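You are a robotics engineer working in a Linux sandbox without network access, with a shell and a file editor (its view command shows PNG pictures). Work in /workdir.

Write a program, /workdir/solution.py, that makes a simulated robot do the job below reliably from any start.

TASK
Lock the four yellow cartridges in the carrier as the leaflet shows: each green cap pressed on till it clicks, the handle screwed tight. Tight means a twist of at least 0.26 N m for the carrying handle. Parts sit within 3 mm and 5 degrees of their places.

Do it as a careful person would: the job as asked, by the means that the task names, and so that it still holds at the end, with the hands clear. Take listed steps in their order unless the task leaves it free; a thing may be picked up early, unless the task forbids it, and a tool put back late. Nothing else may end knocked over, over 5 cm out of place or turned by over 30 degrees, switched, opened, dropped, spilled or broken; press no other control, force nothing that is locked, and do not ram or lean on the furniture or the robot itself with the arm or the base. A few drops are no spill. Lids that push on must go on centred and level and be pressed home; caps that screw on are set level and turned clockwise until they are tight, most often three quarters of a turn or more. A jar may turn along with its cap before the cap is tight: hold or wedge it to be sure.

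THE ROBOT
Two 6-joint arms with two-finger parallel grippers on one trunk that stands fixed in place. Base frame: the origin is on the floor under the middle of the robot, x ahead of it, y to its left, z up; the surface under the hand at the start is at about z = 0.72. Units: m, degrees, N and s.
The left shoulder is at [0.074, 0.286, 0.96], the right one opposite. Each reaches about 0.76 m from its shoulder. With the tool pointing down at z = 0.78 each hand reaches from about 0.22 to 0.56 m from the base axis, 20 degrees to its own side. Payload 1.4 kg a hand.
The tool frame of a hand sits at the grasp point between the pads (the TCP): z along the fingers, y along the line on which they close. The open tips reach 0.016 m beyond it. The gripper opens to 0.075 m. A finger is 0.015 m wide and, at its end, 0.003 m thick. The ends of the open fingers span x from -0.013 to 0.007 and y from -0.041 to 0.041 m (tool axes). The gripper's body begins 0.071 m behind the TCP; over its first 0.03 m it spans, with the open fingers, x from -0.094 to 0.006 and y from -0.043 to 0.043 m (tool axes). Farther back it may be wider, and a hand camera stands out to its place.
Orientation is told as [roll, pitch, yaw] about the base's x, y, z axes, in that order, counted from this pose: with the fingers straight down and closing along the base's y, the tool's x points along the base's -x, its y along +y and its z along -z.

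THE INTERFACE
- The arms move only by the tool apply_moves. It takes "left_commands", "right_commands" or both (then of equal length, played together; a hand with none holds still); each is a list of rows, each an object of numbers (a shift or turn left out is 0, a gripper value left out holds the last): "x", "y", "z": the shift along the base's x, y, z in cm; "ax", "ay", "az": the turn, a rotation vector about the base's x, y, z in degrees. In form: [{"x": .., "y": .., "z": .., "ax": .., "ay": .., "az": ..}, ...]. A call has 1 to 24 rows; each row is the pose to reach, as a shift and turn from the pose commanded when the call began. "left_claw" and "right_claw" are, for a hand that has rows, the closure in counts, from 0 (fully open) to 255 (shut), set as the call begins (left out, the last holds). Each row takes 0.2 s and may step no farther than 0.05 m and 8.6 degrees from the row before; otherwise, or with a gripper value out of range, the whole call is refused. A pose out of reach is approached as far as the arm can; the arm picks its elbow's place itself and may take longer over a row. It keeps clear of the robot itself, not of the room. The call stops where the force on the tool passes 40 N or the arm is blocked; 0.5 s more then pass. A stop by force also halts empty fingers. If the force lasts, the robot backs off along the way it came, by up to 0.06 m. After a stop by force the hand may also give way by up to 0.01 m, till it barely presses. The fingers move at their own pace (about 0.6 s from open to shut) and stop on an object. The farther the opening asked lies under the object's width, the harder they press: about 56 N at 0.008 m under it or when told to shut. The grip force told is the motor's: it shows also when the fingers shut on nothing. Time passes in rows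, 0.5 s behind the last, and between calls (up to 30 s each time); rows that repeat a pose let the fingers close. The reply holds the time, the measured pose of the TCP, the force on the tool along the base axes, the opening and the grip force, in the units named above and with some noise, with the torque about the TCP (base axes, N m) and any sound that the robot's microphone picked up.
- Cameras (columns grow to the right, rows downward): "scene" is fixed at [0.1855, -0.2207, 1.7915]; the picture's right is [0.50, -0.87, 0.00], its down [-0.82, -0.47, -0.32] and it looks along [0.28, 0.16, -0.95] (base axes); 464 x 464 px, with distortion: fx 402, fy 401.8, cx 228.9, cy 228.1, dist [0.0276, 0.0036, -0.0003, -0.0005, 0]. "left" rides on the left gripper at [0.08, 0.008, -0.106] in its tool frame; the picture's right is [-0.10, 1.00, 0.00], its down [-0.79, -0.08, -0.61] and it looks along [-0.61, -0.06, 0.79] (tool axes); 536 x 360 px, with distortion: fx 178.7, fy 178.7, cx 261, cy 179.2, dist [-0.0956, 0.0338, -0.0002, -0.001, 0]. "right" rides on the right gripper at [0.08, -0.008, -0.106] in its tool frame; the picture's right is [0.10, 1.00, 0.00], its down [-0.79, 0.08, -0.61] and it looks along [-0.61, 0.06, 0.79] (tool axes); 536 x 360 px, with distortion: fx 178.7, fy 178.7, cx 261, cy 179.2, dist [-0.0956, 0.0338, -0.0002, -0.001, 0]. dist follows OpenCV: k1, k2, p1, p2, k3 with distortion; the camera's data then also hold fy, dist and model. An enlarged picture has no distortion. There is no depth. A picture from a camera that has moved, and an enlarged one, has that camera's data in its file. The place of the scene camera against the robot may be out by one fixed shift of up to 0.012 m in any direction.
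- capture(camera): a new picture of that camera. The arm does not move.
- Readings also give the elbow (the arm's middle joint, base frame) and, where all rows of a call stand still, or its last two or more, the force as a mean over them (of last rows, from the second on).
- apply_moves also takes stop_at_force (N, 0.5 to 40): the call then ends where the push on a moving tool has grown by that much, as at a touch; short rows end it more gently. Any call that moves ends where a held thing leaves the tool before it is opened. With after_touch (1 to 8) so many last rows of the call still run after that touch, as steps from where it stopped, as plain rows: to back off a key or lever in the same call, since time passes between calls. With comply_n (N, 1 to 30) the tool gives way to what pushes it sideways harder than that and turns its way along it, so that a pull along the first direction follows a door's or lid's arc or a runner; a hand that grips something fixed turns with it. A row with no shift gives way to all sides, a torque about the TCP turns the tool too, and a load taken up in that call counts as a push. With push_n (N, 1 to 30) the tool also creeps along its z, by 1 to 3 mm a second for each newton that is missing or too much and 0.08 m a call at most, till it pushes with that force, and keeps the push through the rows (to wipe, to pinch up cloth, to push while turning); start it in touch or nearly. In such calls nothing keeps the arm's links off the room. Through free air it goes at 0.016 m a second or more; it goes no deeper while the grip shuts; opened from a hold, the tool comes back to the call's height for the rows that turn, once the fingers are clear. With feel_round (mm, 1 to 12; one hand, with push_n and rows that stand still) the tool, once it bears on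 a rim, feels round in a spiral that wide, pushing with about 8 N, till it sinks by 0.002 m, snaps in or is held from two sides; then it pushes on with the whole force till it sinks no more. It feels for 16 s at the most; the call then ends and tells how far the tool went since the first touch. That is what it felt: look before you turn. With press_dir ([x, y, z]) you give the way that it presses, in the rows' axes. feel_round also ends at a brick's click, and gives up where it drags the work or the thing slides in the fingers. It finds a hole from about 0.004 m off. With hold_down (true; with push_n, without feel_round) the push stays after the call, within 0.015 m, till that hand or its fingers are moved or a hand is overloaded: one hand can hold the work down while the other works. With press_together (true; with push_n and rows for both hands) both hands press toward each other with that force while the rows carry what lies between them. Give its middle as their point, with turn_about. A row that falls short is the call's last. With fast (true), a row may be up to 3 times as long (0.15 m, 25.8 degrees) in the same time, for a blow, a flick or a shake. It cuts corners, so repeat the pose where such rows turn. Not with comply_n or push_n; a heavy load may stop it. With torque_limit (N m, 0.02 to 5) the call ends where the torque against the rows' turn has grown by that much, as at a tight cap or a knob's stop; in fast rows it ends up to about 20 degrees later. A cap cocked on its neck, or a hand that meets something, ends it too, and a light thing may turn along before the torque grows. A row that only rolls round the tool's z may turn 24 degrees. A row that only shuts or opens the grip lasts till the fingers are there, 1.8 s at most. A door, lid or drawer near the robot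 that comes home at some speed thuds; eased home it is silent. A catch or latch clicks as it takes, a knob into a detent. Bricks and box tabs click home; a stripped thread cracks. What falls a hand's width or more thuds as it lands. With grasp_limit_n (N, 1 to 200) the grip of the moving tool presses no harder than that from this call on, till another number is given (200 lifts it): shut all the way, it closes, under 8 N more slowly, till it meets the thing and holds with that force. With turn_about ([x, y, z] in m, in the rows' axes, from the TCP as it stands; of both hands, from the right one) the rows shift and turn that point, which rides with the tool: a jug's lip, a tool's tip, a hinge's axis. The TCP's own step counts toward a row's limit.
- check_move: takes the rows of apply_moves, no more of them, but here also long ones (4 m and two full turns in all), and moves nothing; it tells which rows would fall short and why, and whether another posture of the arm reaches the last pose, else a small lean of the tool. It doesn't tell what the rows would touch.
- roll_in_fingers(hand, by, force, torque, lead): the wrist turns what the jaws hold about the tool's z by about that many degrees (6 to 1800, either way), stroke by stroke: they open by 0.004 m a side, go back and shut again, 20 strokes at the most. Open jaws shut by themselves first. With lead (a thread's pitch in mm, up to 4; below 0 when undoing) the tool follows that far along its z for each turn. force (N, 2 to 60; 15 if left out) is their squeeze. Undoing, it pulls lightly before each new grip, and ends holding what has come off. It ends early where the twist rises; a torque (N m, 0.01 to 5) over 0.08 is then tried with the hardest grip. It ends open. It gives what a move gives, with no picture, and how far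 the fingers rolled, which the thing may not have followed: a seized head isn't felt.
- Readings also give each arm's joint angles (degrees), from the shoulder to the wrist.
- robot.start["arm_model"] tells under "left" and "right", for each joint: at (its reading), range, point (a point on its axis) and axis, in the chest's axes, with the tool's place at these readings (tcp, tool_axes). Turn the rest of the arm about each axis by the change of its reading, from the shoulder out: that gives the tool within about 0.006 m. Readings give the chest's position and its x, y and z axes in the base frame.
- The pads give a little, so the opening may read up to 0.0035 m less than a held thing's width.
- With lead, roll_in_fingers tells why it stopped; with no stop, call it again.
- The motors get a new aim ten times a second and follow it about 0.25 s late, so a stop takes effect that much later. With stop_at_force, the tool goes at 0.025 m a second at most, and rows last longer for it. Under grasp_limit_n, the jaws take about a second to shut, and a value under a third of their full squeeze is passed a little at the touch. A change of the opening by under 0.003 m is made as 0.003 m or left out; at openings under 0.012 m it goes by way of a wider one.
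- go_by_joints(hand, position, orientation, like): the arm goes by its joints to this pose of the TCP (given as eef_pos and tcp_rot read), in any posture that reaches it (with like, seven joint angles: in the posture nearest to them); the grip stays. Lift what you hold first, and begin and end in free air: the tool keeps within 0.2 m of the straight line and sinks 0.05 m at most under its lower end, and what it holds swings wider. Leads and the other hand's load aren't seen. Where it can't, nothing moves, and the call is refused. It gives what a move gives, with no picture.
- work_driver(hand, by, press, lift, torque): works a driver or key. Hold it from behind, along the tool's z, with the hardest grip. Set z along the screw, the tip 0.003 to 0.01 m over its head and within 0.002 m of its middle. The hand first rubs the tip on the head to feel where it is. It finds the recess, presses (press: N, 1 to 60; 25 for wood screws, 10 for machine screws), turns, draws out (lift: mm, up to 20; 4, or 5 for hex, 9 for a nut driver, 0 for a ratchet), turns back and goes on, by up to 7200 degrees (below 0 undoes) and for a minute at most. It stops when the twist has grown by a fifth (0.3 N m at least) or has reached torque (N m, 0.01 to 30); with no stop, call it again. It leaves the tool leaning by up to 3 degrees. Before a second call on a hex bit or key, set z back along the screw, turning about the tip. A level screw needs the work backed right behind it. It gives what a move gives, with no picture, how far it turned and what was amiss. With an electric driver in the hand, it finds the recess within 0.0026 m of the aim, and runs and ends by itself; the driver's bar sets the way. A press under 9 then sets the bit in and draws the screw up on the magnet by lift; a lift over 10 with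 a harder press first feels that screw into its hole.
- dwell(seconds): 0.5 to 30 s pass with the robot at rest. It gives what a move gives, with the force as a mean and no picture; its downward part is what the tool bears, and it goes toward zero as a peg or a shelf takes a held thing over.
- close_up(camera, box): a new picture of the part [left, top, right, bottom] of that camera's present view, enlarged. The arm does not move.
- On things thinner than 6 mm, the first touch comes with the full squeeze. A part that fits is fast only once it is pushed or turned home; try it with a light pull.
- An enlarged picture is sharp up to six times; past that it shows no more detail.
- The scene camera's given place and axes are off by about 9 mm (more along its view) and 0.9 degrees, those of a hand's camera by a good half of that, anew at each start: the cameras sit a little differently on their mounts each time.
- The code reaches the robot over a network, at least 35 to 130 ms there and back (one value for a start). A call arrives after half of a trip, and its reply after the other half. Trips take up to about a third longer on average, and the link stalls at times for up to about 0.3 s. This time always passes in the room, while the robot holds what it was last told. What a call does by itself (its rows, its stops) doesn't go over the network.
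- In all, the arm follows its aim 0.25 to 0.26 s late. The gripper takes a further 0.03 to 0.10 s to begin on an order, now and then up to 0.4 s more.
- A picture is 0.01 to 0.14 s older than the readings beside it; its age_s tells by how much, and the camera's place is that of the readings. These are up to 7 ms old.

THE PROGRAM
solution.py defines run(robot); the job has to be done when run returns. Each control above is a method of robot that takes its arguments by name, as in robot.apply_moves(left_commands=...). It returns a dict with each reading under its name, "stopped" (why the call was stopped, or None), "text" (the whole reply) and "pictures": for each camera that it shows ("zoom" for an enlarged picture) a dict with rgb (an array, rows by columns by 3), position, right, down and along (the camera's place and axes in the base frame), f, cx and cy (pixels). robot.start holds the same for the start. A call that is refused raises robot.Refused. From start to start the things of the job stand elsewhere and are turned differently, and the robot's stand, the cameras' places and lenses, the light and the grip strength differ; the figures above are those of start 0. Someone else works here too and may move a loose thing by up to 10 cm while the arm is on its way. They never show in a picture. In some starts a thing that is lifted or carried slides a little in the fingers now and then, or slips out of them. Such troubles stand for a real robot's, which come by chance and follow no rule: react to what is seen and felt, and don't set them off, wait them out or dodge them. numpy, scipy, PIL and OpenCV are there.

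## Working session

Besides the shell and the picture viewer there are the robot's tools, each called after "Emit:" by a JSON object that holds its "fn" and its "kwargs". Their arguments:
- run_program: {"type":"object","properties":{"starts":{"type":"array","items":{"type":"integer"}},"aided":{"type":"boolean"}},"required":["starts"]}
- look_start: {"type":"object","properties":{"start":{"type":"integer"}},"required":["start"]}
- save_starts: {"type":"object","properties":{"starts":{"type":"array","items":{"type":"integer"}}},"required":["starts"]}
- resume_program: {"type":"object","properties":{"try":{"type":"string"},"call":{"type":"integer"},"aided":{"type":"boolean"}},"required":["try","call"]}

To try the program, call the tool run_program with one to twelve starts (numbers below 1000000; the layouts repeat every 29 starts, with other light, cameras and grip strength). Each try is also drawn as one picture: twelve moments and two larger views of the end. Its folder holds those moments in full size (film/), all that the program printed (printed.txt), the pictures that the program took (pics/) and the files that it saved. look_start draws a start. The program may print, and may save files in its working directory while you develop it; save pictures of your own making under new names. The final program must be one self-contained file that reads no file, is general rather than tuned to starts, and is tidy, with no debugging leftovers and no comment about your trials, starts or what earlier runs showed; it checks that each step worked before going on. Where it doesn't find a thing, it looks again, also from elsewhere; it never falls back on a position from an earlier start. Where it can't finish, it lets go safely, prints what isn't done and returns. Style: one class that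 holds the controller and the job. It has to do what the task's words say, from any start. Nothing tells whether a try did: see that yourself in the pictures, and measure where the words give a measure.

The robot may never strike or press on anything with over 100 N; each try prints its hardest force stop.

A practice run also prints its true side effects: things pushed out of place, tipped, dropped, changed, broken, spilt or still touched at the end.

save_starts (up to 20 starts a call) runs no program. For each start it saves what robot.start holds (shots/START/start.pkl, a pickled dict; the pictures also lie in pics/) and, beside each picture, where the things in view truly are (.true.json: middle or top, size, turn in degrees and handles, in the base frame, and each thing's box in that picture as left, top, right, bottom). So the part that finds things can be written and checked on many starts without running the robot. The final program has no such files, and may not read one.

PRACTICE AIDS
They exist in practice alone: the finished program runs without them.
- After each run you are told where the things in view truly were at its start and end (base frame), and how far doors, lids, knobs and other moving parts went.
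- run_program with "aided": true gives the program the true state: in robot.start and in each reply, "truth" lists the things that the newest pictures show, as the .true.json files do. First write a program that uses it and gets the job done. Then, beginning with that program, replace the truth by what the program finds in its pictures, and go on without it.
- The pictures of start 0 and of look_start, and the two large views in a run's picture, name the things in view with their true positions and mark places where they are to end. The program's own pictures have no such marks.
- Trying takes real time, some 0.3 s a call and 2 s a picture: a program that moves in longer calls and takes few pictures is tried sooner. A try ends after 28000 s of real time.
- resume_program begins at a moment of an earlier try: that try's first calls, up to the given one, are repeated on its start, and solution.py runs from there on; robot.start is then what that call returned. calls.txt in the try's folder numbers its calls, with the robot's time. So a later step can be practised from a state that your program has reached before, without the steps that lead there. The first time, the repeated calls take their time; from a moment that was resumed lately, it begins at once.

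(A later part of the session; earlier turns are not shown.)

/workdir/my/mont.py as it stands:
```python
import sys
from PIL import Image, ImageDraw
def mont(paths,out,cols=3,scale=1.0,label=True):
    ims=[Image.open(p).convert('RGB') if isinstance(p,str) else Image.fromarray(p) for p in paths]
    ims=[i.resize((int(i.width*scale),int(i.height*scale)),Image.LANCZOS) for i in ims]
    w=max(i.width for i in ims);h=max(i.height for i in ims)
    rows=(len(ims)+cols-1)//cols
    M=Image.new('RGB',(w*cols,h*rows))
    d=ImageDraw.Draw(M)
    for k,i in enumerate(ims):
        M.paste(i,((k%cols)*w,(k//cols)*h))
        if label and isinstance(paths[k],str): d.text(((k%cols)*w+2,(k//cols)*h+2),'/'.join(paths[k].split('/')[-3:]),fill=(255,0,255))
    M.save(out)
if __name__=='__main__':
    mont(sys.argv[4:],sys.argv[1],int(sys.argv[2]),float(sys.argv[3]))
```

```bash
cd /workdir/my/src && cat 50_find.py 60_move.py
```

```text
    # ------------------------------------------------------------ finding things

    def inside_board(self, places):
        """How far places (x, y) lie within the rim of the board."""
        if self.board is None:
            return np.ones(np.shape(places)[:-1])
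        return (BOARD_HALF - np.abs((places - self.board[:2, 3]) @ self.board[:2, :2])).min(-1)

    def floor(self, places):
        return np.where(self.inside_board(places) > 0, BOARD_TOP, TABLE_TOP)

    def uncovered(self, view, things):
        """Mask of the pixels in which neither the robot nor one of these things shows."""
        camera = self.camera(view)[0]
        mask = np.ones(view.image.shape[:2], np.uint8)
        shapes = [corners for corners, _ in self.robot_in(view, camera)]
        shapes += [apply(inv(camera) @ self.pose(thing), block_skin(box)) for thing in things for box in thing.kind.blocks]
        for corners in shapes:
            corners = corners[corners[:, 2] > 0.25 * norm(corners, axis=1)]
            if len(corners) > 2:
                cv2.fillConvexPoly(mask, cv2.convexHull(project(view, corners).astype(np.int32)), 0)
        return cv2.erode(mask, np.ones((3, 3))).astype(np.float32)

    def overhead(self, views, masks, colour, height):
        """Map of the table: how well the views agree on a colour at a height over it."""
        points = np.dstack([TABLE_CELLS, self.floor(TABLE_CELLS) + height])
        total, weight = 0, 0.4
        for view, mask in zip(views, masks):
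            camera = self.camera(view)[0]
            pixels = project(view, apply(inv(camera), points))
            seen = sample(mask, pixels, cv2.BORDER_CONSTANT) * ramp(norm(points - camera[:3, 3], axis=2), 0.95, 0.55)
            total, weight = total + seen * sample(np.ascontiguousarray(view.like[..., colour]), pixels), weight + seen
        return (total / weight).astype(np.float32)

    def guesses(self, kind, rest, views):
        """Places where a part may rest in this way, likeliest first: each a score and the poses that fit there."""
        masks = [self.uncovered(view, self.things) for view in views]
        if kind is CARTRIDGE:  # its steel top may hide all of its yellow
            masks = [mask * (1 - 0.8 * view.like[..., STEEL]) for mask, view in zip(masks, views)]
        height = apply(rest, kind.middle)[0, 2]
        levels = {0: 1} if height < 0.06 else {-0.13: -0.3, -0.07: 0.4, 0: 0.4, 0.06: 0.4, 0.13: -0.3}
        evidence = sum(weight * self.overhead(views, masks, kind.colour, height + h) for h, weight in levels.items())
        angles, filters = zip(*footprints(kind, rest))
        scores = np.array([cv2.filter2D(evidence, -1, kernel, borderType=cv2.BORDER_CONSTANT) for kernel in filters])
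        poses = turn(Z, np.array(angles)) @ rest
        for _ in range(6):
            best = np.unravel_index(scores.argmax(), scores.shape)
            if scores[best] < 0.2:
                break
            near = norm(TABLE_CELLS - TABLE_CELLS[best[1:]], axis=2) < np.ptp(kind.skin, axis=0).min() / 2 + 0.01
            places, rivals, chosen = TABLE_CELLS[near], scores[:, near], []
            for i in np.argsort(-rivals.max(1)):
                if rivals[i].max() > 0.8 * scores[best] and all(pose[:3, 2] @ poses[i][:3, 2] < 0.5 for pose in chosen):
                    place = places[rivals[i].argmax()]
                    chosen.append(shift(*place, self.floor(place)) @ poses[i])
            yield scores[best], chosen[:3]
            scores[:, near] = 0

    def rest(self, thing, pose, spread):
        """Believe that a thing rests at about this pose. At the board's rim its height and tilt are open."""
        at_rim = abs(self.inside_board(apply(pose, thing.kind.middle)[0, :2])) < 0.025
        tilt = 0.15 if lean(pose) % np.pi < DEG else 15 if at_rim else 2 if thing.kind is HANDLE else 0.5
        height = 10 if at_rim or thing.kind is YOKE else 0.4
        self.believe(thing, None, pose, (tilt, tilt, 6), (spread, spread, height))

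    def snapshot(self):
        return (self.covariance.copy(), [arm.errors.copy() for arm in self.arms],
                [(thing, thing.on, thing.pose) for thing in self.things])

    def restore(self, snapshot):
        self.covariance = snapshot[0].copy()
        for arm, errors in zip(self.arms, snapshot[1]):
            arm.errors = errors.copy()
        for thing, on, pose in snapshot[2]:
            thing.on, thing.pose = on, pose

    def by_showing(self, thing, views):
        """The views that show a thing, those that show most of it first."""
        shown = [sum(len(seen.edges.points) for seen in self.sightings(view, [thing])) for view in views]
        return [views[i] for i in np.argsort(shown)[::-1] if shown[i]]

    def fill(self, thing, view):
        """Area in pixels by which the paints agree rather than disagree with the thing's pose."""
        camera = self.camera(view)[0]
        pose = inv(camera) @ self.pose(thing)
        skin = apply(pose, thing.kind.skin)
        skin = skin[:, :2] / np.maximum(skin[:, 2:], 0.03)
        low, high = skin.min(0) - 0.01, skin.max(0) + 0.01
        rays = np.c_[np.array(list(product(*np.linspace(low, high, 70).T))), np.ones(4900)]
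        depth, paint = cast([(pose, thing.kind)], rays)
        others = [(inv(camera) @ self.pose(other), other.kind) for other in self.things if other is not thing]
        pixels = project(view, rays)[None]
        like = np.choose(paint, [sample(np.ascontiguousarray(view.like[..., i]), pixels)[0] for i in range(6)])
        seen = sample(self.uncovered(view, []), pixels, cv2.BORDER_CONSTANT)[0] * (depth < cast(others, rays)[0])
        return (like - 0.4) @ seen * np.prod((high - low) * view.focal) / 4900

    def choose_pose(self, thing, poses, views, spread):
        """Fit a resting thing from each of some rival poses and keep the best fit; its mean match."""
        before, trials = self.snapshot(), []
        for pose in poses:
            self.rest(thing, pose, spread)
            matches = []
            for view in self.by_showing(thing, views)[:4]:
                self.absorb(view, [thing])
                matches += [thing.match] if thing.match is not None else []
            fill = sum(self.fill(thing, view) for view in views) if len(poses) > 1 else 0
            trials.append(Record(match=sum(matches) / (len(matches) + 0.1), fill=fill, after=self.snapshot()))
            self.restore(before)
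        self.note("rivals", thing, poses, trials)
        least = max(0.45, 0.75 * max(trial.match for trial in trials))
        best = max(trials, key=lambda trial: (trial.match > least, trial.fill))
        if best.match > least:
            self.restore(best.after)
        return best.match > least

    def find(self, thing, views, spread=8):
        """Search the views for a thing that is not one of the others known. It is dropped if not found."""
        for rest in thing.kind.rests:
            self.things.remove(thing)
            guesses = list(self.guesses(thing.kind, rest, views))
            self.things.append(thing)
            if any(self.choose_pose(thing, poses, views, spread) for _, poses in guesses):
                return True
        self.things.remove(thing)
        return False

    def find_carrier(self, views):
        """Find the carrier in the single view that shows it best, as the arms are not yet known well."""
        best = [max([score for score, _ in self.guesses(CARRIER, EYE, [view])], default=0) for view in views]
        for i in np.argsort(best)[::-1]:
            carrier = self.new_thing(CARRIER)
            if self.find(carrier, [views[i]], 25):
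                for view in self.by_showing(carrier, views[:i] + views[i + 1:]):
                    self.absorb(view, [carrier])
                return carrier
        return None

    def refit(self, views):
        """Go through the views once more with all known things, giving less weight to the first fits."""
        self.covariance[:60, :60] += np.diag(np.tile(0.2 * ERROR_SPREAD, 2) ** 2)
        for thing in self.things:
            self.doubt(thing, (0, 0, 1), (3, 3, 0))
        for view in views:
            self.fade_wander(view.arm, 1)
            self.absorb(view, self.things)

    def note(self, *what):
        pass

    # ------------------------------------------------------------ keeping clear

    def obstacles(self, skip=()):
        blocks = self.body + self.furniture
        for thing in self.things:
            if thing not in skip and thing.on not in self.arms:
                pose = self.pose(thing)
                blocks += [Record(half=box.half, corner=box.corner, at=pose @ box.at) for box in thing.kind.blocks]
        return blocks

    def clearance(self, arm, joints, blocks, opening=None, laden=False):
        """Least gap to the blocks, the other arm and the arm itself for each row of joint angles."""
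        points, radii = self.balls(arm, joints, opening)
        beside, beside_radii = self.balls(self.other(arm))
        own = np.full(len(joints), np.inf)
        if laden and arm.held:
            skin = apply(self.true_links(arm, joints)[:, 6] @ arm.held.pose, arm.held.kind.skin)
            points, radii = np.concatenate([points, skin], 1), np.r_[radii, np.zeros(skin.shape[1])]
        few = np.flatnonzero((radii > 0.02) | (np.arange(len(radii)) % 4 == 0))
        gaps = cdist(points[:, few].reshape(-1, 3), beside[::2]) - beside_radii[::2]
        own = np.minimum(own, (gaps.min(1).reshape(len(joints), -1) - radii[few]).min(1) - 0.03)
        hand = few[few >= 12]
        gaps = norm(points[:, hand, None] - points[:, None, :4], axis=3).min(2) - radii[hand] - radii[0]
        least = np.minimum(np.minimum(own, gaps.min(1)), 0.06)
        x, y, z = (np.ascontiguousarray(points[..., i]) for i in range(3))
        for box in blocks:
            low, high = (box.at[:3, 3] + way * (np.abs(box.at[:3, :3]) @ box.half + 0.09) for way in (-1, 1))
            row, ball = np.nonzero((z < high[2]) & (x > low[0]) & (x < high[0]) & (y > low[1]) & (y < high[1]))
            if len(row):
                np.minimum.at(least, row, block_distance(box, apply(inv(box.at), points[row, ball])) - radii[ball])
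        return least

    def room(self, arm, joints):
        return joint_room(joints - arm.errors[OFFSETS])

    def route(self, arm, goal, spread):
        """Corners in joint space of a free way to the goal, by a lazy search over random poses on the way."""
        blocks, ends = self.obstacles(), np.array([self.true_joints(arm), goal])
        end_gaps = self.clearance(arm, ends, blocks, laden=True)

        def roomy(joints):
            away = norm((joints[:, None] - ends) * JOINT_LEVERS, axis=2)
            wanted = np.minimum((end_gaps - 2 * MM + 0.08 * away).min(1), 0.02 / spread ** 0.5)
            return self.clearance(arm, joints, blocks, laden=True) > wanted

        def free(start, end):
            return roomy(np.linspace(start, end, int(norm((end - start) * JOINT_LEVERS) / 0.012) + 3)[1:-1]).all()

        if free(*ends):
            return ends
        random, count = np.random.default_rng(spread), 400 * spread
        stops = between(*self.true_links(arm, ends)[:, 6], np.clip(random.uniform(-0.3, 1.3, count), 0, 1))
        wobble = random.normal([0, 0, 0, -0.01, 0, 0.03], [0.07, 0.07, 0.25, 0.04, 0.04, 0.025], (count, 6))
        wobble *= random.uniform(0.1, 1.5 + 0.5 * spread, (count, 1))
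        nodes = self.solve(arm, frame(stops[:, :3, 3] + wobble[:, 3:], (twist(wobble) @ stops)[:, :3, :3]))
        nodes = nodes[self.room(arm, nodes) > 0]
        nodes = np.vstack([ends, nodes[roomy(nodes)]])
        lengths = cdist(nodes * JOINT_LEVERS, nodes * JOINT_LEVERS)
        costs, tested = 0.003 + lengths + 15 * lengths ** 2, set()
        for _ in range(60):
            before, way = dijkstra(costs, indices=0, return_predecessors=True)[1], [1]
            if before[1] < 0:
                break
            while way[0]:
                way.insert(0, before[way[0]])
            blocked = [(i, j) for i, j in set(zip(way, way[1:])) - tested if not free(nodes[i], nodes[j])]
            tested.update(zip(way, way[1:]))
            for i, j in blocked:
                costs[i, j] = costs[j, i] = 0
            if not blocked:
                corners = [0]
                while corners[-1] < len(way) - 1:
                    here = corners[-1]
                    corners.append(next(k for k in range(len(way) - 1, here, -1)
                                        if k == here + 1 or free(nodes[way[here]], nodes[way[k]])))
                return nodes[way][corners]
        return None

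    # ------------------------------------------------------------ moving

    def command(self, arm, joints):
        """Poses to command so that the soft joints, under their load, come to these readings."""
        return arm.shoulder @ link_poses(joints - weight_torques(joints, [arm.load]) / JOINT_STIFFNESS)[..., 6, :, :]

    def bear(self, arm, force, place=None):
        """From the next move on, carry a weight at a place in the tool frame; below zero, press down there."""
        arm.load = (6, arm.load[1] if place is None else place, force / 9.81)

    def send(self, arm, joints, touching=False, step=0.048, **options):
        """Move through rows of true joint angles. Unless the hand touches, it is taken to rest at its aim."""
        joints = joints - arm.errors[OFFSETS] - arm.errors[SOFTNESS] * weight_torques(joints, LINK_MASSES + [arm.load])
        poses, before = [], arm.aim
        for pose in self.command(arm, joints):
            way = untwist(inv(before) @ pose)
            parts = int(max(norm(way[:3]) / (8.2 * DEG), norm(way[3:]) / step)) + 1
            poses += list(between(before, pose, np.arange(1, parts + 1) / parts))
            before = pose
        for poses in np.array_split(np.array(poses), (len(poses) + 23) // 24):
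            shifts = (poses[:, :3, 3] - arm.aim[:3, 3]) * 100
            turns = untwist(poses @ inv(arm.aim))[:, :3] / DEG
            rows = [dict(zip(("x", "y", "z", "ax", "ay", "az"), row)) for row in np.c_[shifts, turns].tolist()]
            self.read(self.robot.apply_moves(**{arm.name + "_commands": rows}, **options))
            arm.aim = poses[-1] if touching and not self.reply["stopped"] else self.command(arm, arm.joints)
            if self.reply["stopped"]:
                return False
        return True

    def stay(self, arm, rows=1, **options):
        """Rows that stand still, for the fingers or for pressing."""
        self.read(self.robot.apply_moves(**{arm.name + "_commands": [{"x": 0.0}] * rows}, **options))

    def fingers(self, arm, opening, **options):
        self.stay(arm, **{arm.name + "_claw": round(255 * (1 - np.clip(opening / FULL_OPENING, 0, 1)))}, **options)

    def glide(self, arm, goal, step=0.015, **options):
        """Go straight to a true pose of the tool."""
        start = self.tool(arm)
        way = untwist(inv(start) @ goal)
        rows = int(max(norm(way[3:]), 0.25 * norm(way[:3])) / step) + 1
        return self.send(arm, self.solve(arm, between(start, goal, np.arange(1, rows + 1) / rows)), step=1.5 * step, **options)

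    def settle(self, arm, goal, way=UP, within=0.7 * MM):
        """Work the tool against the joints' friction onto the line through a pose along a way."""
        for _ in range(4):
            miss = goal[:3, 3] - self.tool(arm)[:3, 3]
            if norm(np.cross(miss, way)) < within and abs(miss @ way) < 3 * within:
                break
            self.glide(arm, between(self.tool(arm), goal, 0.8))

    def travel(self, arm, goal):
        """Go to true joint angles on a free way, more slowly where it is narrow."""
        for spread in (1, 2, 4):
            corners = self.route(arm, goal, spread)
            if corners is not None:
                break
        else:
            return False
        line = np.vstack([np.linspace(a, b, int(norm((b - a) * JOINT_LEVERS) / 0.008) + 2)[1:]
                          for a, b in zip(corners, corners[1:])])
        line = np.vstack([corners[0], line])
        tools = self.true_links(arm, line)[:, 6]
        steps = untwist(inv(tools[:-1]) @ tools[1:])
        lengths = np.maximum(norm(steps[:, 3:], axis=1), 0.33 * norm(steps[:, :3], axis=1))
        from_end = np.minimum(np.cumsum(lengths), np.cumsum(lengths[::-1])[::-1])
        gaps = self.clearance(arm, line[1:], self.obstacles(), laden=True)
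        pace = np.clip(np.minimum(0.008 + 0.8 * gaps, 0.012 + 0.7 * from_end), 0.008, 0.035 if arm.held else 0.045)
        clock = np.r_[0, np.cumsum(lengths / pace)]
        ticks = np.linspace(0, clock[-1], int(clock[-1]) + 2)[1:]
        return self.send(arm, np.column_stack([np.interp(ticks, clock, angles) for angles in line.T]))

    def park(self, arm):
        return np.abs(arm.joints - PARKED).max() < 4 * DEG or self.travel(arm, self.true_joints(arm) - arm.joints + PARKED)
```

```bash
cd /workdir/my && cat src/70_hands.py dev.py build.py sub.py
```

```text
    # ------------------------------------------------------------ looking again

    def look(self, arm, *things, whole=True):
        """Look with a hand camera, enlarging the given things. Returns the views."""
        views = []
        if whole:
            views.append(self.picture(arm))
            arm.view = views[-1]
            self.absorb(views[-1], self.things)
        if things:
            to_camera = inv(self.tool(arm) @ arm.view.mount @ twist(arm.errors[MOUNT]))
            points = np.vstack([apply(to_camera @ self.pose(thing), thing.kind.skin) for thing in things])
            pixels = project(arm.view, points).clip(0, arm.view.image.shape[1::-1])
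            size = np.array(arm.view.image.shape[1::-1])
            share = np.clip(((np.ptp(pixels, axis=0) + 24) / size).max(), 0.55 * MM * arm.view.focal[0] / points[:, 2].mean() / 2, 1)
            corner = np.clip((pixels.min(0) + pixels.max(0) - share * size) / 2, 0, (1 - share) * size)
            if share < 0.8:
                earlier = [thing.match for thing in self.things]
                views.append(self.picture(arm, [*corner, *(corner + max(share, 1 / 6) * size)]))
                self.absorb(views[-1], self.things)
                for thing, match in zip(self.things, earlier):
                    thing.match = match if thing.match is None and whole else thing.match
        self.note("look", arm, things, views)
        return views

    # ------------------------------------------------------------ choosing grasps

    def effort(self, arm, tools, thing, lift, opening):
        """Cost of coming to, lifting from and leaving each of these tool poses; infinite where it can't be done."""
        back = thing.kind.approach
        stages = np.stack([tools, shift(z=lift) @ tools, tools @ shift(z=-0.4 * back), tools @ shift(z=-back)], -3)
        joints = self.solve(arm, stages)
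        room = self.room(arm, joints).min(-1)
        cost, near = np.full(room.shape, np.inf), room > 0
        if near.any():
            gaps = self.clearance(arm, joints[near].reshape(-1, 6), self.obstacles([thing]), opening).reshape(-1, 4)
            gap = (gaps - np.array([0, 2, 2, 5]) * MM).min(1)
            strain = ramp(room[near], 20 * DEG, 0) ** 2 + 0.1 * (joints[near][:, 0, 4:] ** 2).sum(1)
            cost[near] = np.where(gap > 2.5 * MM, strain + 2 * ramp(gap, 18 * MM, 0) ** 2, np.inf)
        return cost

    def grasp_efforts(self, arm, thing, pose, lift, opening, usable=True):
        """Table over yaws and grasps of what it costs to hold a thing at a pose."""
        kind = thing.kind
        usable = np.broadcast_to(usable, (len(YAWS), len(kind.grasps)))
        tools = (pose @ YAWS[:, None] @ kind.grasps)[usable]
        lever = norm((tools[:, :3, 3] - apply(pose, kind.middle))[:, :2], axis=1)
        table = np.full(usable.shape, np.inf)
        table[usable] = self.effort(arm, tools, thing, lift, opening) + (kind.mass * lever / 0.008) ** 2
        return table

    def plan(self, thing, pose, goals):
        """The cheapest way to bring a thing from a pose to one of the goals in one grasp, if there is one."""
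        kind, best = thing.kind, None
        for arm in self.arms:
            allowed = np.isin(np.arange(len(YAWS)), kind.yaws)[:, None]
            take = self.grasp_efforts(arm, thing, pose, 0.04, kind.opening, allowed) + kind.costs
            for goal in goals if np.isfinite(take).any() else ():
                put = self.grasp_efforts(arm, thing, goal.pose, goal.hover, kind.width + 0.01, np.isfinite(take).any(0))
                total = take + goal.cost + np.min([np.roll(put, step, 0) for step in range(0, len(YAWS), goal.period)], 0)
                yaw, grasp = np.unravel_index(total.argmin(), total.shape)
                if total.min() < (best.cost if best else np.inf):
                    best = Record(arm=arm, goal=goal, grasp=YAWS[yaw] @ kind.grasps[grasp], cost=total.min())
        return best

    # ------------------------------------------------------------ taking and putting

    def reach(self, arm, tool):
        return self.room(arm, self.solve(arm, tool)) > -3 * DEG and self.travel(arm, self.solve(arm, tool))

    def take(self, thing, plan):
        """Grasp a thing and lift it. False if it isn't where it was, or the grasp misses."""
        arm, kind = plan.arm, thing.kind
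        self.park(self.other(arm))
        if abs(arm.opening - kind.opening) > 3 * MM:
            self.fingers(arm, kind.opening)
        if not self.reach(arm, self.pose(thing) @ plan.grasp @ shift(z=-kind.approach)):
            return False
        planned = self.middle(thing)
        for back in (0.4 * kind.approach, 0):
            self.doubt(thing, (0, 0, 2), (3, 3, 0))
            self.look(arm, thing)
            if (thing.match or 0) < 0.45 or norm(self.middle(thing) - planned) > 0.012:
                return False
            goal = self.pose(thing) @ plan.grasp @ shift(z=-back)
            self.glide(arm, goal, 0.012)
            self.settle(arm, goal, goal[:3, 2], 1.2 * MM)
        self.note("at grasp", arm, thing, goal)
        self.fingers(arm, 0)
        self.note("shut", arm, thing, goal)
        if abs(arm.opening + 1.5 * MM - kind.width) > 4 * MM:
            self.fingers(arm, kind.opening)
            self.glide(arm, self.tool(arm) @ shift(z=-kind.approach))
            return False
        off = untwist(inv(self.tool(arm)) @ self.pose(thing) @ plan.grasp) * [0, 1, 0, 1, 0, 1]
        self.believe(thing, arm, twist(off) @ inv(plan.grasp), (0.7, 2, 0.7), (1.5, 0.5, 1.5), np.zeros(3))
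        arm.held = thing
        self.bear(arm, 9.81 * kind.mass, apply(thing.pose, kind.middle)[0])
        self.glide(arm, shift(z=0.04) @ self.tool(arm), 0.01)
        return True

    def carry(self, arm, goal):
        """Bring the held thing over a goal; gives the goal's pose turned as suits the arm, or None."""
        thing = arm.held
        turns = turn(Z, np.arange(0, 360, 5 if goal.period == 1 else 10 * goal.period) * DEG)
        costs = self.effort(arm, goal.pose @ turns @ inv(thing.pose), thing, goal.hover, thing.kind.width + 0.01)
        for i in np.argsort(costs)[:3]:
            if np.isfinite(costs[i]) and self.reach(arm, shift(z=goal.hover) @ goal.pose @ turns[i] @ inv(thing.pose)):
                return turns[i]
        return None

    def let_go(self, arm, on, spread):
        """Open the fingers a little and draw the hand back."""
        thing, pose = arm.held, self.pose(arm.held)
        self.fingers(arm, thing.kind.width + 0.01)
        arm.held = None
        self.believe(thing, on, pose if on is None else inv(self.pose(on)) @ pose, (1, 1, 2), (spread,) * 3)
        self.glide(arm, self.tool(arm) @ shift(z=-thing.kind.approach), 0.012)

    def survey(self):
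        for arm in self.arms:
            self.balance_white(self.picture(arm))
            self.send(arm, self.true_joints(arm) + np.outer([0.3, 0.6, 1], [0, -5, -3, -6, 0, 0]) * DEG)
        self.furniture.append(block(600, 50, 0, 2000, at=shift(0.4, -0.52)))
        views = []
        for arm in self.arms:
            self.park(self.other(arm))
            for joints in OUTLOOKS:
                self.travel(arm, joints * [arm.side, 1, 1, 1, arm.side, arm.side])
                views.append(self.picture(arm))
                arm.view = views[-1]
        self.carrier = self.find_carrier(views)
        self.board = self.carrier.pose @ shift(*BOARD_MIDDLE)
        for kind in [CARTRIDGE] * 4 + [YOKE] + [CAP] * 4 + [HANDLE]:
            self.find(self.new_thing(kind), views)
        self.refit(views)
        self.board = self.carrier.pose @ shift(*BOARD_MIDDLE)
        yoke = self.pose(self.of_kind(YOKE)[0])
        self.furniture = [block(1000, 1000, -100, -15, at=self.board), block(*BOARD_HALF / MM, -15, 0, at=self.board),
                          block(600, 50, 0, 2000, at=self.board @ shift(y=-0.545)),
                          block(100, 270, -20, 290, at=self.board @ shift(0.185, -0.22) @ turn(Y, 20 * DEG) @ shift(0.1)),
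                          block(90, 90, 0, 12, at=shift(*yoke[:2, 3], BOARD_TOP) @ turn(Z, heading(yoke)))]

    def of_kind(self, kind):
        return [thing for thing in self.things if thing.kind is kind]

from job import *
import job,pickle,time,os,sys
from mont import mont
np.set_printoptions(precision=1,suppress=True,linewidth=200)
NAMES={'carrier base':CARRIER,'yellow gas cartridge':CARTRIDGE,'yoke plate':YOKE,'green stem cap':CAP,'carrying handle':HANDLE}
KINDS={k.name:k for k in NAMES.values()}
CEN={'carrier':108,'cartridge':95.5,'yoke plate':13,'cap':9,'handle':24.5}
SKIP=('left_','right_','chest','text','pictures','time','truth','head pan')
class Spy:
    def __init__(s,r): s.r=r;s.start=r.start;s.Refused=r.Refused;s.calls=0;s.log=[];s.truth=r.start.get('truth')
    def __getattr__(s,n):
        f=getattr(s.r,n)
        def g(**k):
            s.calls+=1;o=f(**k);s.log.append((n,k,{a:b for a,b in o.items() if a not in('pictures','text')}))
            if o.get('truth'): s.truth=o['truth']
            x={a:b for a,b in o.items() if not a.startswith(SKIP) and b is not None and a!='taken' and 'joints allow' not in a and 'an f, cx' not in a}
            if x and n!='check_move': print(f'   !! #{s.calls}',x)
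            return o
        return g
def overlay(J,v,scale=1,things=None):
    im=cv2.resize(np.clip(v.image,0,255).astype(np.uint8),None,fx=scale,fy=scale,interpolation=cv2.INTER_CUBIC)
    for s in J.sightings(v,J.things if things is None else things):
        for u in s.edges.pixels: cv2.circle(im,tuple(np.round((u*scale+(scale-1)/2)*16).astype(int)),12,(255,0,255),-1,cv2.LINE_AA,4)
    return im
class Dev(CarrierJob):
    pics=True;loud=True;keep=None
    def __init__(s,robot): super().__init__(Spy(robot))
    def err(s,t):
        """estimate minus truth, relative to the carrier, mm"""
        T=s.robot.truth or [];c=apply(s.pose(t),np.array([0,0,CEN[t.kind.name]/1000]))[0]
        b=[o for o in T if o['name']=='carrier base']
        if b and not hasattr(s,'b0'): s.b0=np.array(b[0]['centre'])
        if b: s.b0=np.array(b[0]['centre'])
        o=[o for o in T if NAMES.get(o['name']) is t.kind]
        if not o or not hasattr(s,'b0'): return '?'
        c=c-apply(s.pose(s.carrier),np.array([0,0,.108]))[0]+s.b0
        o=min(o,key=lambda o:norm(c-o['centre']))
        return f"err{(c-o['centre'])*1000} true{(o['centre']-s.b0)*1000+[0,0,108-CEN[t.kind.name]]} tilt {lean(s.pose(t))/DEG:.1f}/{o['tilt']} yaw {o['yaw']}"
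    def state(s,arm,tag='',goal=None):
        r=s.reply;n=arm.name;e='' if goal is None else f"miss{(s.tool(arm)-goal)[:3,3]*1000}"
        print(f"  #{s.robot.calls} t{r['time']:.0f} {tag} {e} F{np.array(r.get(n+'_mean force',r[n+'_ft_force']))} T{np.round(r[n+'_wrist_torque'],2).tolist()} w{arm.opening*1000:.1f} g{r[n+'_grasp_force']}")
    def note(s,w,*a):
        if w=='look':
            arm,things,views=a
            if s.pics:
                for i,v in enumerate(views): cv2.imwrite(f'o{s.robot.calls-len(views)+i+1:03d}.jpg',overlay(s,v)[...,::-1])
            if s.loud: print(f'  #{s.robot.calls} look',*[f"{t.kind.name} m{-1 if t.match is None else t.match:.2f} {s.err(t)}" for t in things],*[f'BAD {t.kind.name} {t.match:.2f}' for t in s.things if t.match is not None and t.match<0.45 and t not in things])
        elif w in('at grasp','shut') and s.loud: s.state(a[0],w,a[2])
    def save(s,name):
        s.at=s.robot.calls;d={k:v for k,v in s.__dict__.items() if k not in('robot','reply')}
        class P(pickle.Pickler):
            def persistent_id(_,o): return next((n for n,k in KINDS.items() if k is o),None)
        P(open(name+'.pkl','wb')).dump(d);pickle.dump(s.robot.log,open('log.pkl','wb'));print('saved',name,'at call',s.at,'t',s.reply['time'],'cpu',round(time.process_time()))
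    def restore_from(s,path):
        class U(pickle.Unpickler):
            def persistent_load(_,n): return KINDS[n]
        s.__dict__.update(U(open(path,'rb')).load());s.robot.calls=s.at;return s
def offline(path):
    J=Dev.__new__(Dev);J.robot=Record(truth=None,calls=0);return J.restore_from(path)
import glob,sys
parts=sorted(glob.glob('/workdir/my/src/[0-9]*.py'))
src=''.join(open(p).read() for p in parts)
open('/workdir/my/job.py','w').write(src)
if 'final' in sys.argv: open('/workdir/solution.py','w').write(src)
print(len(src.splitlines()),'lines')
def sub(p,a,b):
    p='/workdir/my/src/'+p if p[0].isdigit() else p
    s=open(p).read();assert s.count(a)==1,(p,a,s.count(a));open(p,'w').write(s.replace(a,b))
def cut(p,a,b,new):
    p='/workdir/my/src/'+p if p[0].isdigit() else p
    s=open(p).read();assert s.count(a)==1,(p,a,s.count(a));i=s.index(a);j=s.index(b,i+1) if b else len(s);open(p,'w').write(s[:i]+new+s[j:])
```

```bash
cd /workdir && cat runs/011_start7/printed.txt | cut -c1-260; ls runs/011_start7 | head -80
```

```text
[None, np.float64(0.79), np.float64(1.12), np.float64(0.46)] 0.7
right h 0.138 tilt 20.0
  #29 look cartridge m0.86 err[0.  0.5 1. ] true[-142.    84.    -0.5] tilt 0.1/0 yaw -16.0
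  #33 look cartridge m0.77 err[-0.   0.4  0.9] true[-142.    84.    -0.5] tilt 0.1/0 yaw -16.0
  #34 t54 at grasp miss[ 0.8 -0.7 -0.1] F[-0.7 -0.6  2.8] T[-0.13, 0.07, -0.03] w74.9 g0.1
  #35 t55 shut miss[ 0.5 -0.7 -0.2] F[-2.  -2.6  0.8] T[-0.01, -0.05, 0.01] w66.2 g55.0
  #37 t58 lifted  F[ 0.4 -0.1 -4.2] T[0.03, -0.01, 0.03] w66.2 g55.0
  #39 look cartridge m0.71 err[ 0.5  1.2 -0.1] true[-142.    84.    32.5] tilt 1.2/1 yaw -16.0
  #46 t69 h28 miss[-0.7 -1.2  2.3] F[-1.8 -1.3 -4.1] T[0.01, -0.01, 0.03] w66.2 g54.8
  #48 look cartridge m0.75 err[ 0.9 -0.6  0.8] true[ 38.  -41.   36.5] tilt 0.4/1 yaw -91.0
  #50 t72 h13 miss[2.4 0.3 9.2] F[3.1 2.3 0.7] T[-0.05, 0.04, 0.04] w66.2 g54.8
  #52 look cartridge m0.83 err[ 1.2 -0.5  0.4] true[ 42.  -39.   29.5] tilt 0.9/2 yaw -91.0
  #54 t75 h0 miss[ 1.6  0.2 21.4] F[5.8 3.7 6.6] T[-0.27, 0.17, -0.02] w66.2 g55.0
  #56 look cartridge m0.79 err[ 0.5  0.3 -0.1] true[ 42.  -40.   29.5] tilt 1.5/2 yaw -91.0
  #58 t78 h-0.1 miss[ 1.4 -0.  22.2] F[-0.5  0.   8.5] T[-0.1, 0.07, 0.0] w66.2 g55.1
  #60 look cartridge m0.85 err[1.1 0.3 0. ] true[ 41.  -40.   29.5] tilt 1.8/2 yaw -91.0
  #64 look cartridge m0.03 err[18.8  1.1 10.5] true[ 23.  -41.   18.5] tilt 1.7/11 yaw -92.0 BAD cap 0.00
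[np.float64(2.75), np.float64(3.07), np.float64(1.25)] 0.5
left h 0.138 tilt 70.0
  #68 look cartridge m0.53 err[2.3 1.1 0.8] true[ 59.  273.   -0.5] tilt 0.1/0 yaw 177.0
  #72 look cartridge m0.63 err[2.8 2.  0.9] true[ 59.  273.   -0.5] tilt 0.1/0 yaw 177.0 BAD cartridge 0.00
  #73 t93 at grasp miss[-1.8 -0.5  0.2] F[-3.1 -0.4  0.9] T[0.03, 0.03, 0.04] w74.9 g0.1
  #74 t94 shut miss[-1.4 -0.7  0.4] F[-1.8 -0.4  1.1] T[-0.07, 0.01, 0.01] w66.2 g55.1
  #76 t98 lifted  F[ 0.1  0.1 -4.5] T[0.01, -0.03, 0.03] w66.2 g55.4
  #78 look cartridge m0.56 err[2.1 0.7 1.8] true[ 63.  273.   37.5] tilt 0.2/0 yaw 176.0 BAD cartridge 0.39
  #85 t109 h28 miss[-0.8  0.1 -1.1] F[-2.6  0.4 -2.7] T[-0.04, -0.01, 0.01] w66.2 g54.7
  #87 look cartridge m0.47 err[ 0.1 -2.   2.5] true[38.  43.  31.5] tilt 0.4/1 yaw 57.0
  #89 t112 h13 miss[ 0.5 -0.6  4.6] F[ 0.1  0.4 -1.7] T[0.0, 0.05, -0.06] w66.2 g54.4
  #91 look cartridge m0.55 err[-0.6 -2.   2.7] true[41.  41.  22.5] tilt 0.5/1 yaw 57.0
  #93 t115 h0 miss[ 0.7 -2.3 14.9] F[-0.2  1.1  1.7] T[0.24, 0.23, 0.19] w66.2 g54.6
  #95 look cartridge m0.45 err[-0.5 -3.2  2.3] true[41.  40.  20.5] tilt 1.3/0 yaw 57.0
  #97 t118 h-0.1 miss[ 0.9 -3.1 15.1] F[-0.7  0.8  7.7] T[0.25, 0.26, 0.07] w66.2 g54.3
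  #99 look cartridge m0.46 err[-0.3 -3.2  2. ] true[41.  39.  20.5] tilt 1.5/1 yaw 57.0
  #103 look cartridge m0.43 err[ 0.7 -2.3  1.2] true[41.  39.  20.5] tilt 0.9/1 yaw 57.0
[np.float64(0.26), np.float64(0.32)] 0.3
left h 0.138 tilt 40.0
  #106 look cartridge m0.82 err[0.1 1.2 0.5] true[ 14.  380.   -0.5] tilt 0.2/0 yaw -122.0
  #111 look cartridge m0.79 err[ 1.2 -0.3  0.5] true[ 14.  380.   -0.5] tilt 0.2/0 yaw -122.0
  #115 t135 at grasp miss[-0.1 -0.3 -0.5] F[-2.   0.1 -0.4] T[0.01, -0.04, -0.01] w74.9 g0.0
  #116 t137 shut miss[ 0.2 -0.3 -0.4] F[1.1 0.4 1.1] T[-0.06, 0.06, -0.04] w66.2 g55.1
  #118 t140 lifted  F[ 0.6  0.1 -4.6] T[0.0, -0.03, -0.01] w66.2 g54.8
  #120 look cartridge m0.86 err[ 1.1 -0.5 -0.1] true[ 14.  380.   34.5] tilt 0.3/0 yaw -122.0
  #126 t150 h28 miss[-0.3  0.4  1.1] F[-1.1  1.4 -4.5] T[-0.02, -0.01, 0.01] w66.2 g55.1
  #128 look cartridge m0.80 err[ 0.7 -0.2  1.3] true[-41.  -40.   34.5] tilt 0.2/1 yaw -112.0
  #130 t153 h13 miss[0.4 0.5 4.8] F[ 1.2 -2.3 -2.1] T[0.06, 0.02, 0.01] w66.2 g55.1
  #132 look cartridge m0.81 err[-0.2  1.   0.9] true[-40.  -41.   24.5] tilt 0.2/1 yaw -112.0
  #134 t155 h0 miss[-0.9 -0.1  6.7] F[-0.2  0.1 -2.1] T[0.0, 0.07, -0.01] w66.2 g55.0
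  #136 look cartridge m0.79 err[-0.6 -0.2  0.9] true[-40.  -40.   13.5] tilt 0.5/1 yaw -112.0 BAD cartridge 0.00
  #138 t159 h-0.1 miss[-0.5  0.2  2.2] F[ 0.3 -0.9  3.1] T[0.0, 0.09, 0.04] w66.2 g55.0
  #140 look cartridge m0.81 err[0.1 0.1 0.7] true[-41.  -40.    8.5] tilt 0.1/0 yaw -112.0
  #144 look cartridge m0.79 err[-0.7 -0.1  1.2] true[-41.  -40.    7.5] tilt 0.8/0 yaw -114.0 BAD cartridge 0.07
[np.float64(0.76)] 0.2
left h 0.148 tilt 40.0
  #147 look cartridge m0.85 err[0.3 0.7 0.9] true[-114.   303.    -0.5] tilt 0.1/0 yaw 8.0
  #153 look cartridge m0.83 err[0.2 0.8 0.9] true[-114.   303.    -0.5] tilt 0.1/0 yaw 8.0
  #154 t173 at grasp miss[-0.  -0.2  0.8] F[-0.8  4.2  2.9] T[-0.03, 0.06, -0.16] w74.9 g0.0
  #155 t175 shut miss[-0.1 -0.4  0.7] F[-0.   0.7  2.3] T[0.02, 0.08, -0.04] w65.9 g54.7
  #157 t178 lifted  F[ 0.5 -0.9 -4.3] T[0.01, -0.03, 0.01] w65.9 g54.9
  #159 look cartridge m0.85 err[-0.2  1.5  0.8] true[-115.   303.    37.5] tilt 0.5/0 yaw 8.0
  #163 t184 h28 miss[-0.  -0.5 -0.2] F[-0.8  0.5 -2.7] T[-0.07, 0.02, 0.05] w65.9 g55.1
  #165 look cartridge m0.54 err[-0.1  1.5  2. ] true[-40.   38.   33.5] tilt 0.1/1 yaw -7.0
  #167 t187 h13 miss[ 0.5 -0.7  1.9] F[-0.2 -0.1 -2.2] T[0.02, 0.08, 0.02] w65.9 g55.2
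  #169 look cartridge m0.64 err[-0.8  1.3  2. ] true[-39.   38.   20.5] tilt 0.3/1 yaw -7.0
  #171 t190 h0 miss[ 2.9 -3.9 12.9] F[ 0.4 -0.1  2.9] T[0.22, 0.28, -0.02] w65.9 g54.7
  #173 look cartridge m0.19 err[ 1.5 -0.8  1.2] true[-38.   36.   19.5] tilt 1.1/2 yaw -7.0
  #175 t194 h-0.1 miss[ 3.6 -4.1 12.8] F[-1.   0.1  7.7] T[0.2, 0.3, 0.0] w65.9 g54.3
  #177 look cartridge m0.09 err[ 1.3 -1.4  2. ] true[-37.   36.   18.5] tilt 1.5/3 yaw -7.0
  #181 look cartridge m0.79 err[ 0.3 -0.3  1. ] true[-37.   36.   18.5] tilt 2.6/3 yaw -7.0 BAD cartridge 0.05
saved cans at call 181 t 197.5 cpu 15
calls.txt
cans.pkl
film
film.png
log.pkl
o028.jpg
o029.jpg
o032.jpg
o033.jpg
o038.jpg
o039.jpg
o047.jpg
o048.jpg
o051.jpg
o052.jpg
o055.jpg
o056.jpg
o059.jpg
o060.jpg
o063.jpg
o064.jpg
o067.jpg
o068.jpg
o071.jpg
o072.jpg
o077.jpg
o078.jpg
o086.jpg
o087.jpg
o090.jpg
o091.jpg
o094.jpg
o095.jpg
o098.jpg
o099.jpg
o102.jpg
o103.jpg
o105.jpg
o106.jpg
o110.jpg
o111.jpg
o119.jpg
o120.jpg
o127.jpg
o128.jpg
o131.jpg
o132.jpg
o135.jpg
o136.jpg
o139.jpg
o140.jpg
o143.jpg
o144.jpg
o146.jpg
o147.jpg
o152.jpg
o153.jpg
o158.jpg
o159.jpg
o164.jpg
o165.jpg
o168.jpg
o169.jpg
o172.jpg
o173.jpg
o176.jpg
o177.jpg
o180.jpg
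o181.jpg
pics
printed.txt
solution.py
```

```bash
cd /workdir/runs/011_start7 && cat ../../my/mont.py && ls pics | head -20 && ls film && python3 -c "
import sys;sys.path.insert(0,'/workdir/my')
import cv2,numpy as np
ims=[cv2.imread(f'o{n:03d}.jpg') for n in (47,48,86,87,164,165,176,177)]
print([i.shape for i in ims])
ims=[cv2.resize(i,(536,360)) for i in ims]
cv2.imwrite('/workdir/my/a.png',np.vstack([np.hstack(ims[i:i+2]) for i in range(0,8,2)]))
"
```

```text
import sys
from PIL import Image, ImageDraw
def mont(paths,out,cols=3,scale=1.0,label=True):
    ims=[Image.open(p).convert('RGB') if isinstance(p,str) else Image.fromarray(p) for p in paths]
    ims=[i.resize((int(i.width*scale),int(i.height*scale)),Image.LANCZOS) for i in ims]
    w=max(i.width for i in ims);h=max(i.height for i in ims)
    rows=(len(ims)+cols-1)//cols
    M=Image.new('RGB',(w*cols,h*rows))
    d=ImageDraw.Draw(M)
    for k,i in enumerate(ims):
        M.paste(i,((k%cols)*w,(k//cols)*h))
        if label and isinstance(paths[k],str): d.text(((k%cols)*w+2,(k//cols)*h+2),'/'.join(paths[k].split('/')[-3:]),fill=(255,0,255))
    M.save(out)
if __name__=='__main__':
    mont(sys.argv[4:],sys.argv[1],int(sys.argv[2]),float(sys.argv[3]))
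033_right.json
033_right.png
036_right.json
036_right.png
037_zoom.json
037_zoom.png
040_right.json
040_right.png
041_zoom.json
041_zoom.png
047_right.json
047_right.png
048_zoom.json
048_zoom.png
058_right.json
058_right.png
059_zoom.json
059_zoom.png
062_right.json
062_right.png
00_0s.png
01_14s.png
02_35s.png
03_49s.png
04_63s.png
05_82s.png
06_94s.png
07_117s.png
08_134s.png
09_153s.png
10_181s.png
11_198s.png
[(360, 536, 3), (357, 536, 3), (360, 536, 3), (357, 536, 3), (360, 536, 3), (357, 536, 3), (360, 536, 3), (357, 536, 3)]
```

View /workdir/my/a.png

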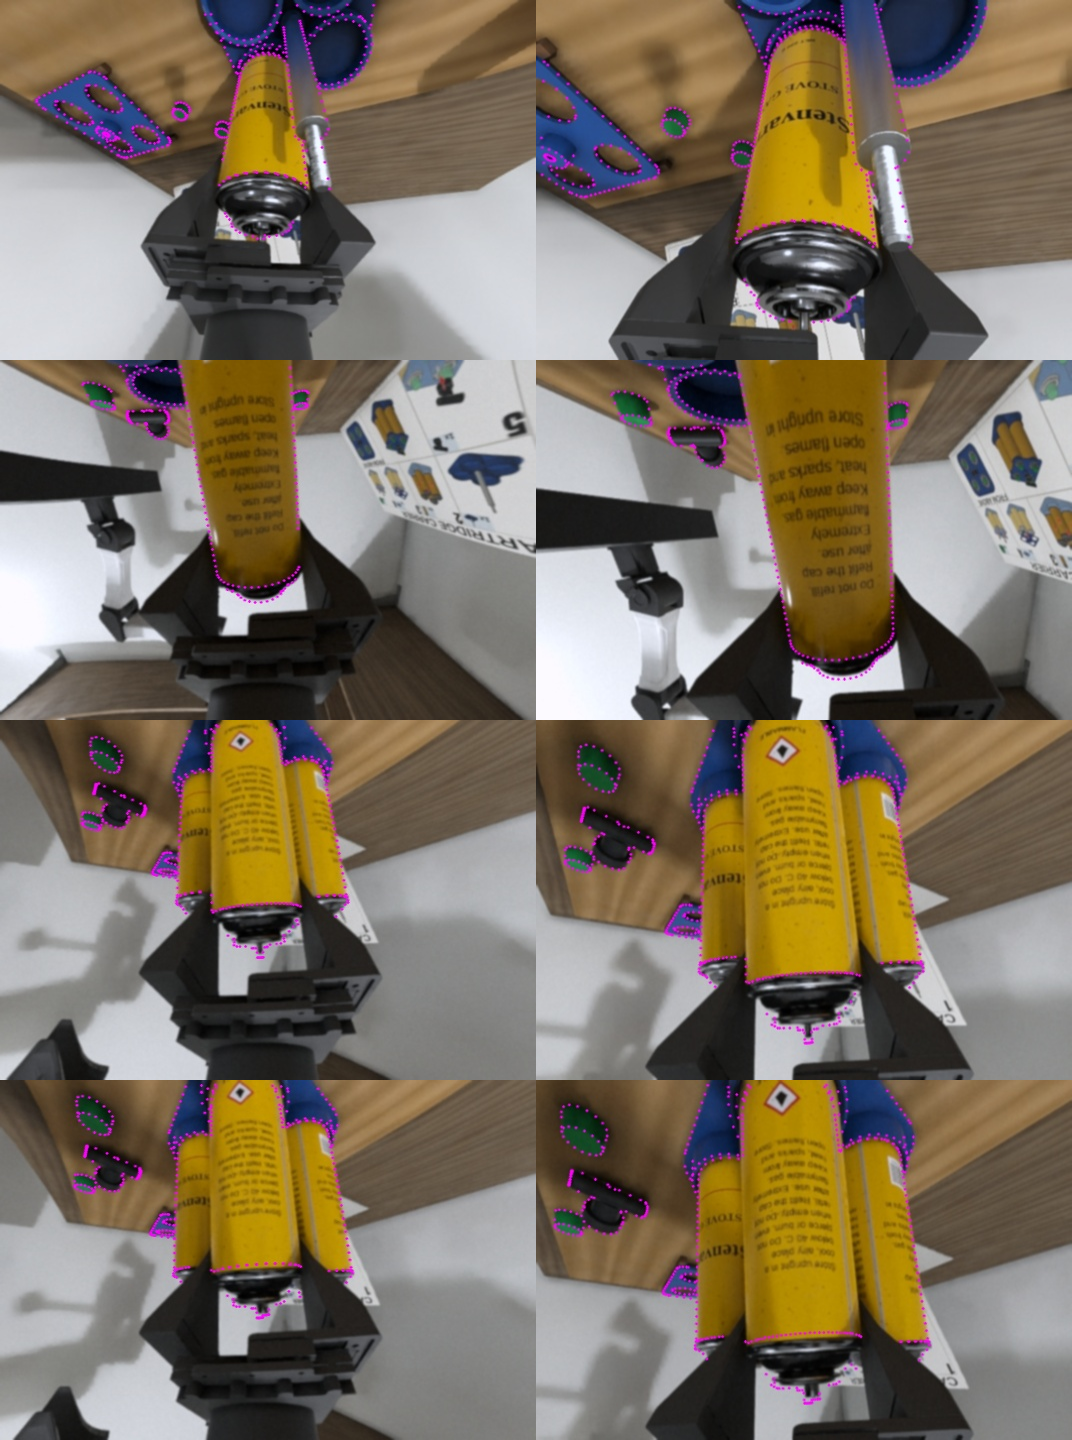

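```bash
cd /workdir/runs/011_start7 && ls pics/*.png | tr '\n' ' '; python3 -c "
import cv2,numpy as np
a=cv2.imread('pics/048_zoom.png');b=cv2.imread('pics/041_zoom.png');c=cv2.imread('pics/037_zoom.png')
g=lambda i:(np.clip(i/255.*1.8,0,1)**0.7*255).astype(np.uint8)
a=cv2.resize(g(a)[0:140,150:480],None,fx=3,fy=3,interpolation=cv2.INTER_CUBIC)
f=cv2.imread('film/11_198s.png');print(f.shape)
f=cv2.resize(f,(990,int(990*f.shape[0]/f.shape[1])))
cv2.imwrite('/workdir/my/a.png',np.vstack([a,f]))
"
```

```text
pics/033_right.png pics/036_right.png pics/037_zoom.png pics/040_right.png pics/041_zoom.png pics/047_right.png pics/048_zoom.png pics/058_right.png pics/059_zoom.png pics/062_right.png pics/063_zoom.png pics/067_right.png pics/068_zoom.png pics/071_right.png pics/072_zoom.png pics/076_right.png pics/077_zoom.png pics/081_left.png pics/082_zoom.png pics/085_left.png pics/086_zoom.png pics/092_left.png pics/093_zoom.png pics/102_left.png pics/104_zoom.png pics/107_left.png pics/108_zoom.png pics/111_left.png pics/112_zoom.png pics/116_left.png pics/117_zoom.png pics/120_left.png pics/121_zoom.png pics/124_left.png pics/125_zoom.png pics/129_left.png pics/130_zoom.png pics/139_left.png pics/140_zoom.png pics/148_left.png pics/149_zoom.png pics/153_left.png pics/154_zoom.png pics/157_left.png pics/158_zoom.png pics/161_left.png pics/162_zoom.png pics/166_left.png pics/167_zoom.png pics/169_left.png pics/170_zoom.png pics/176_left.png pics/177_zoom.png pics/182_left.png pics/183_zoom.png pics/189_left.png pics/190_zoom.png pics/193_left.png pics/194_zoom.png pics/197_left.png pics/198_zoom.png pics/202_left.png pics/203_zoom.png pics/206_left.png pics/207_zoom.png (400, 640, 3)
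```

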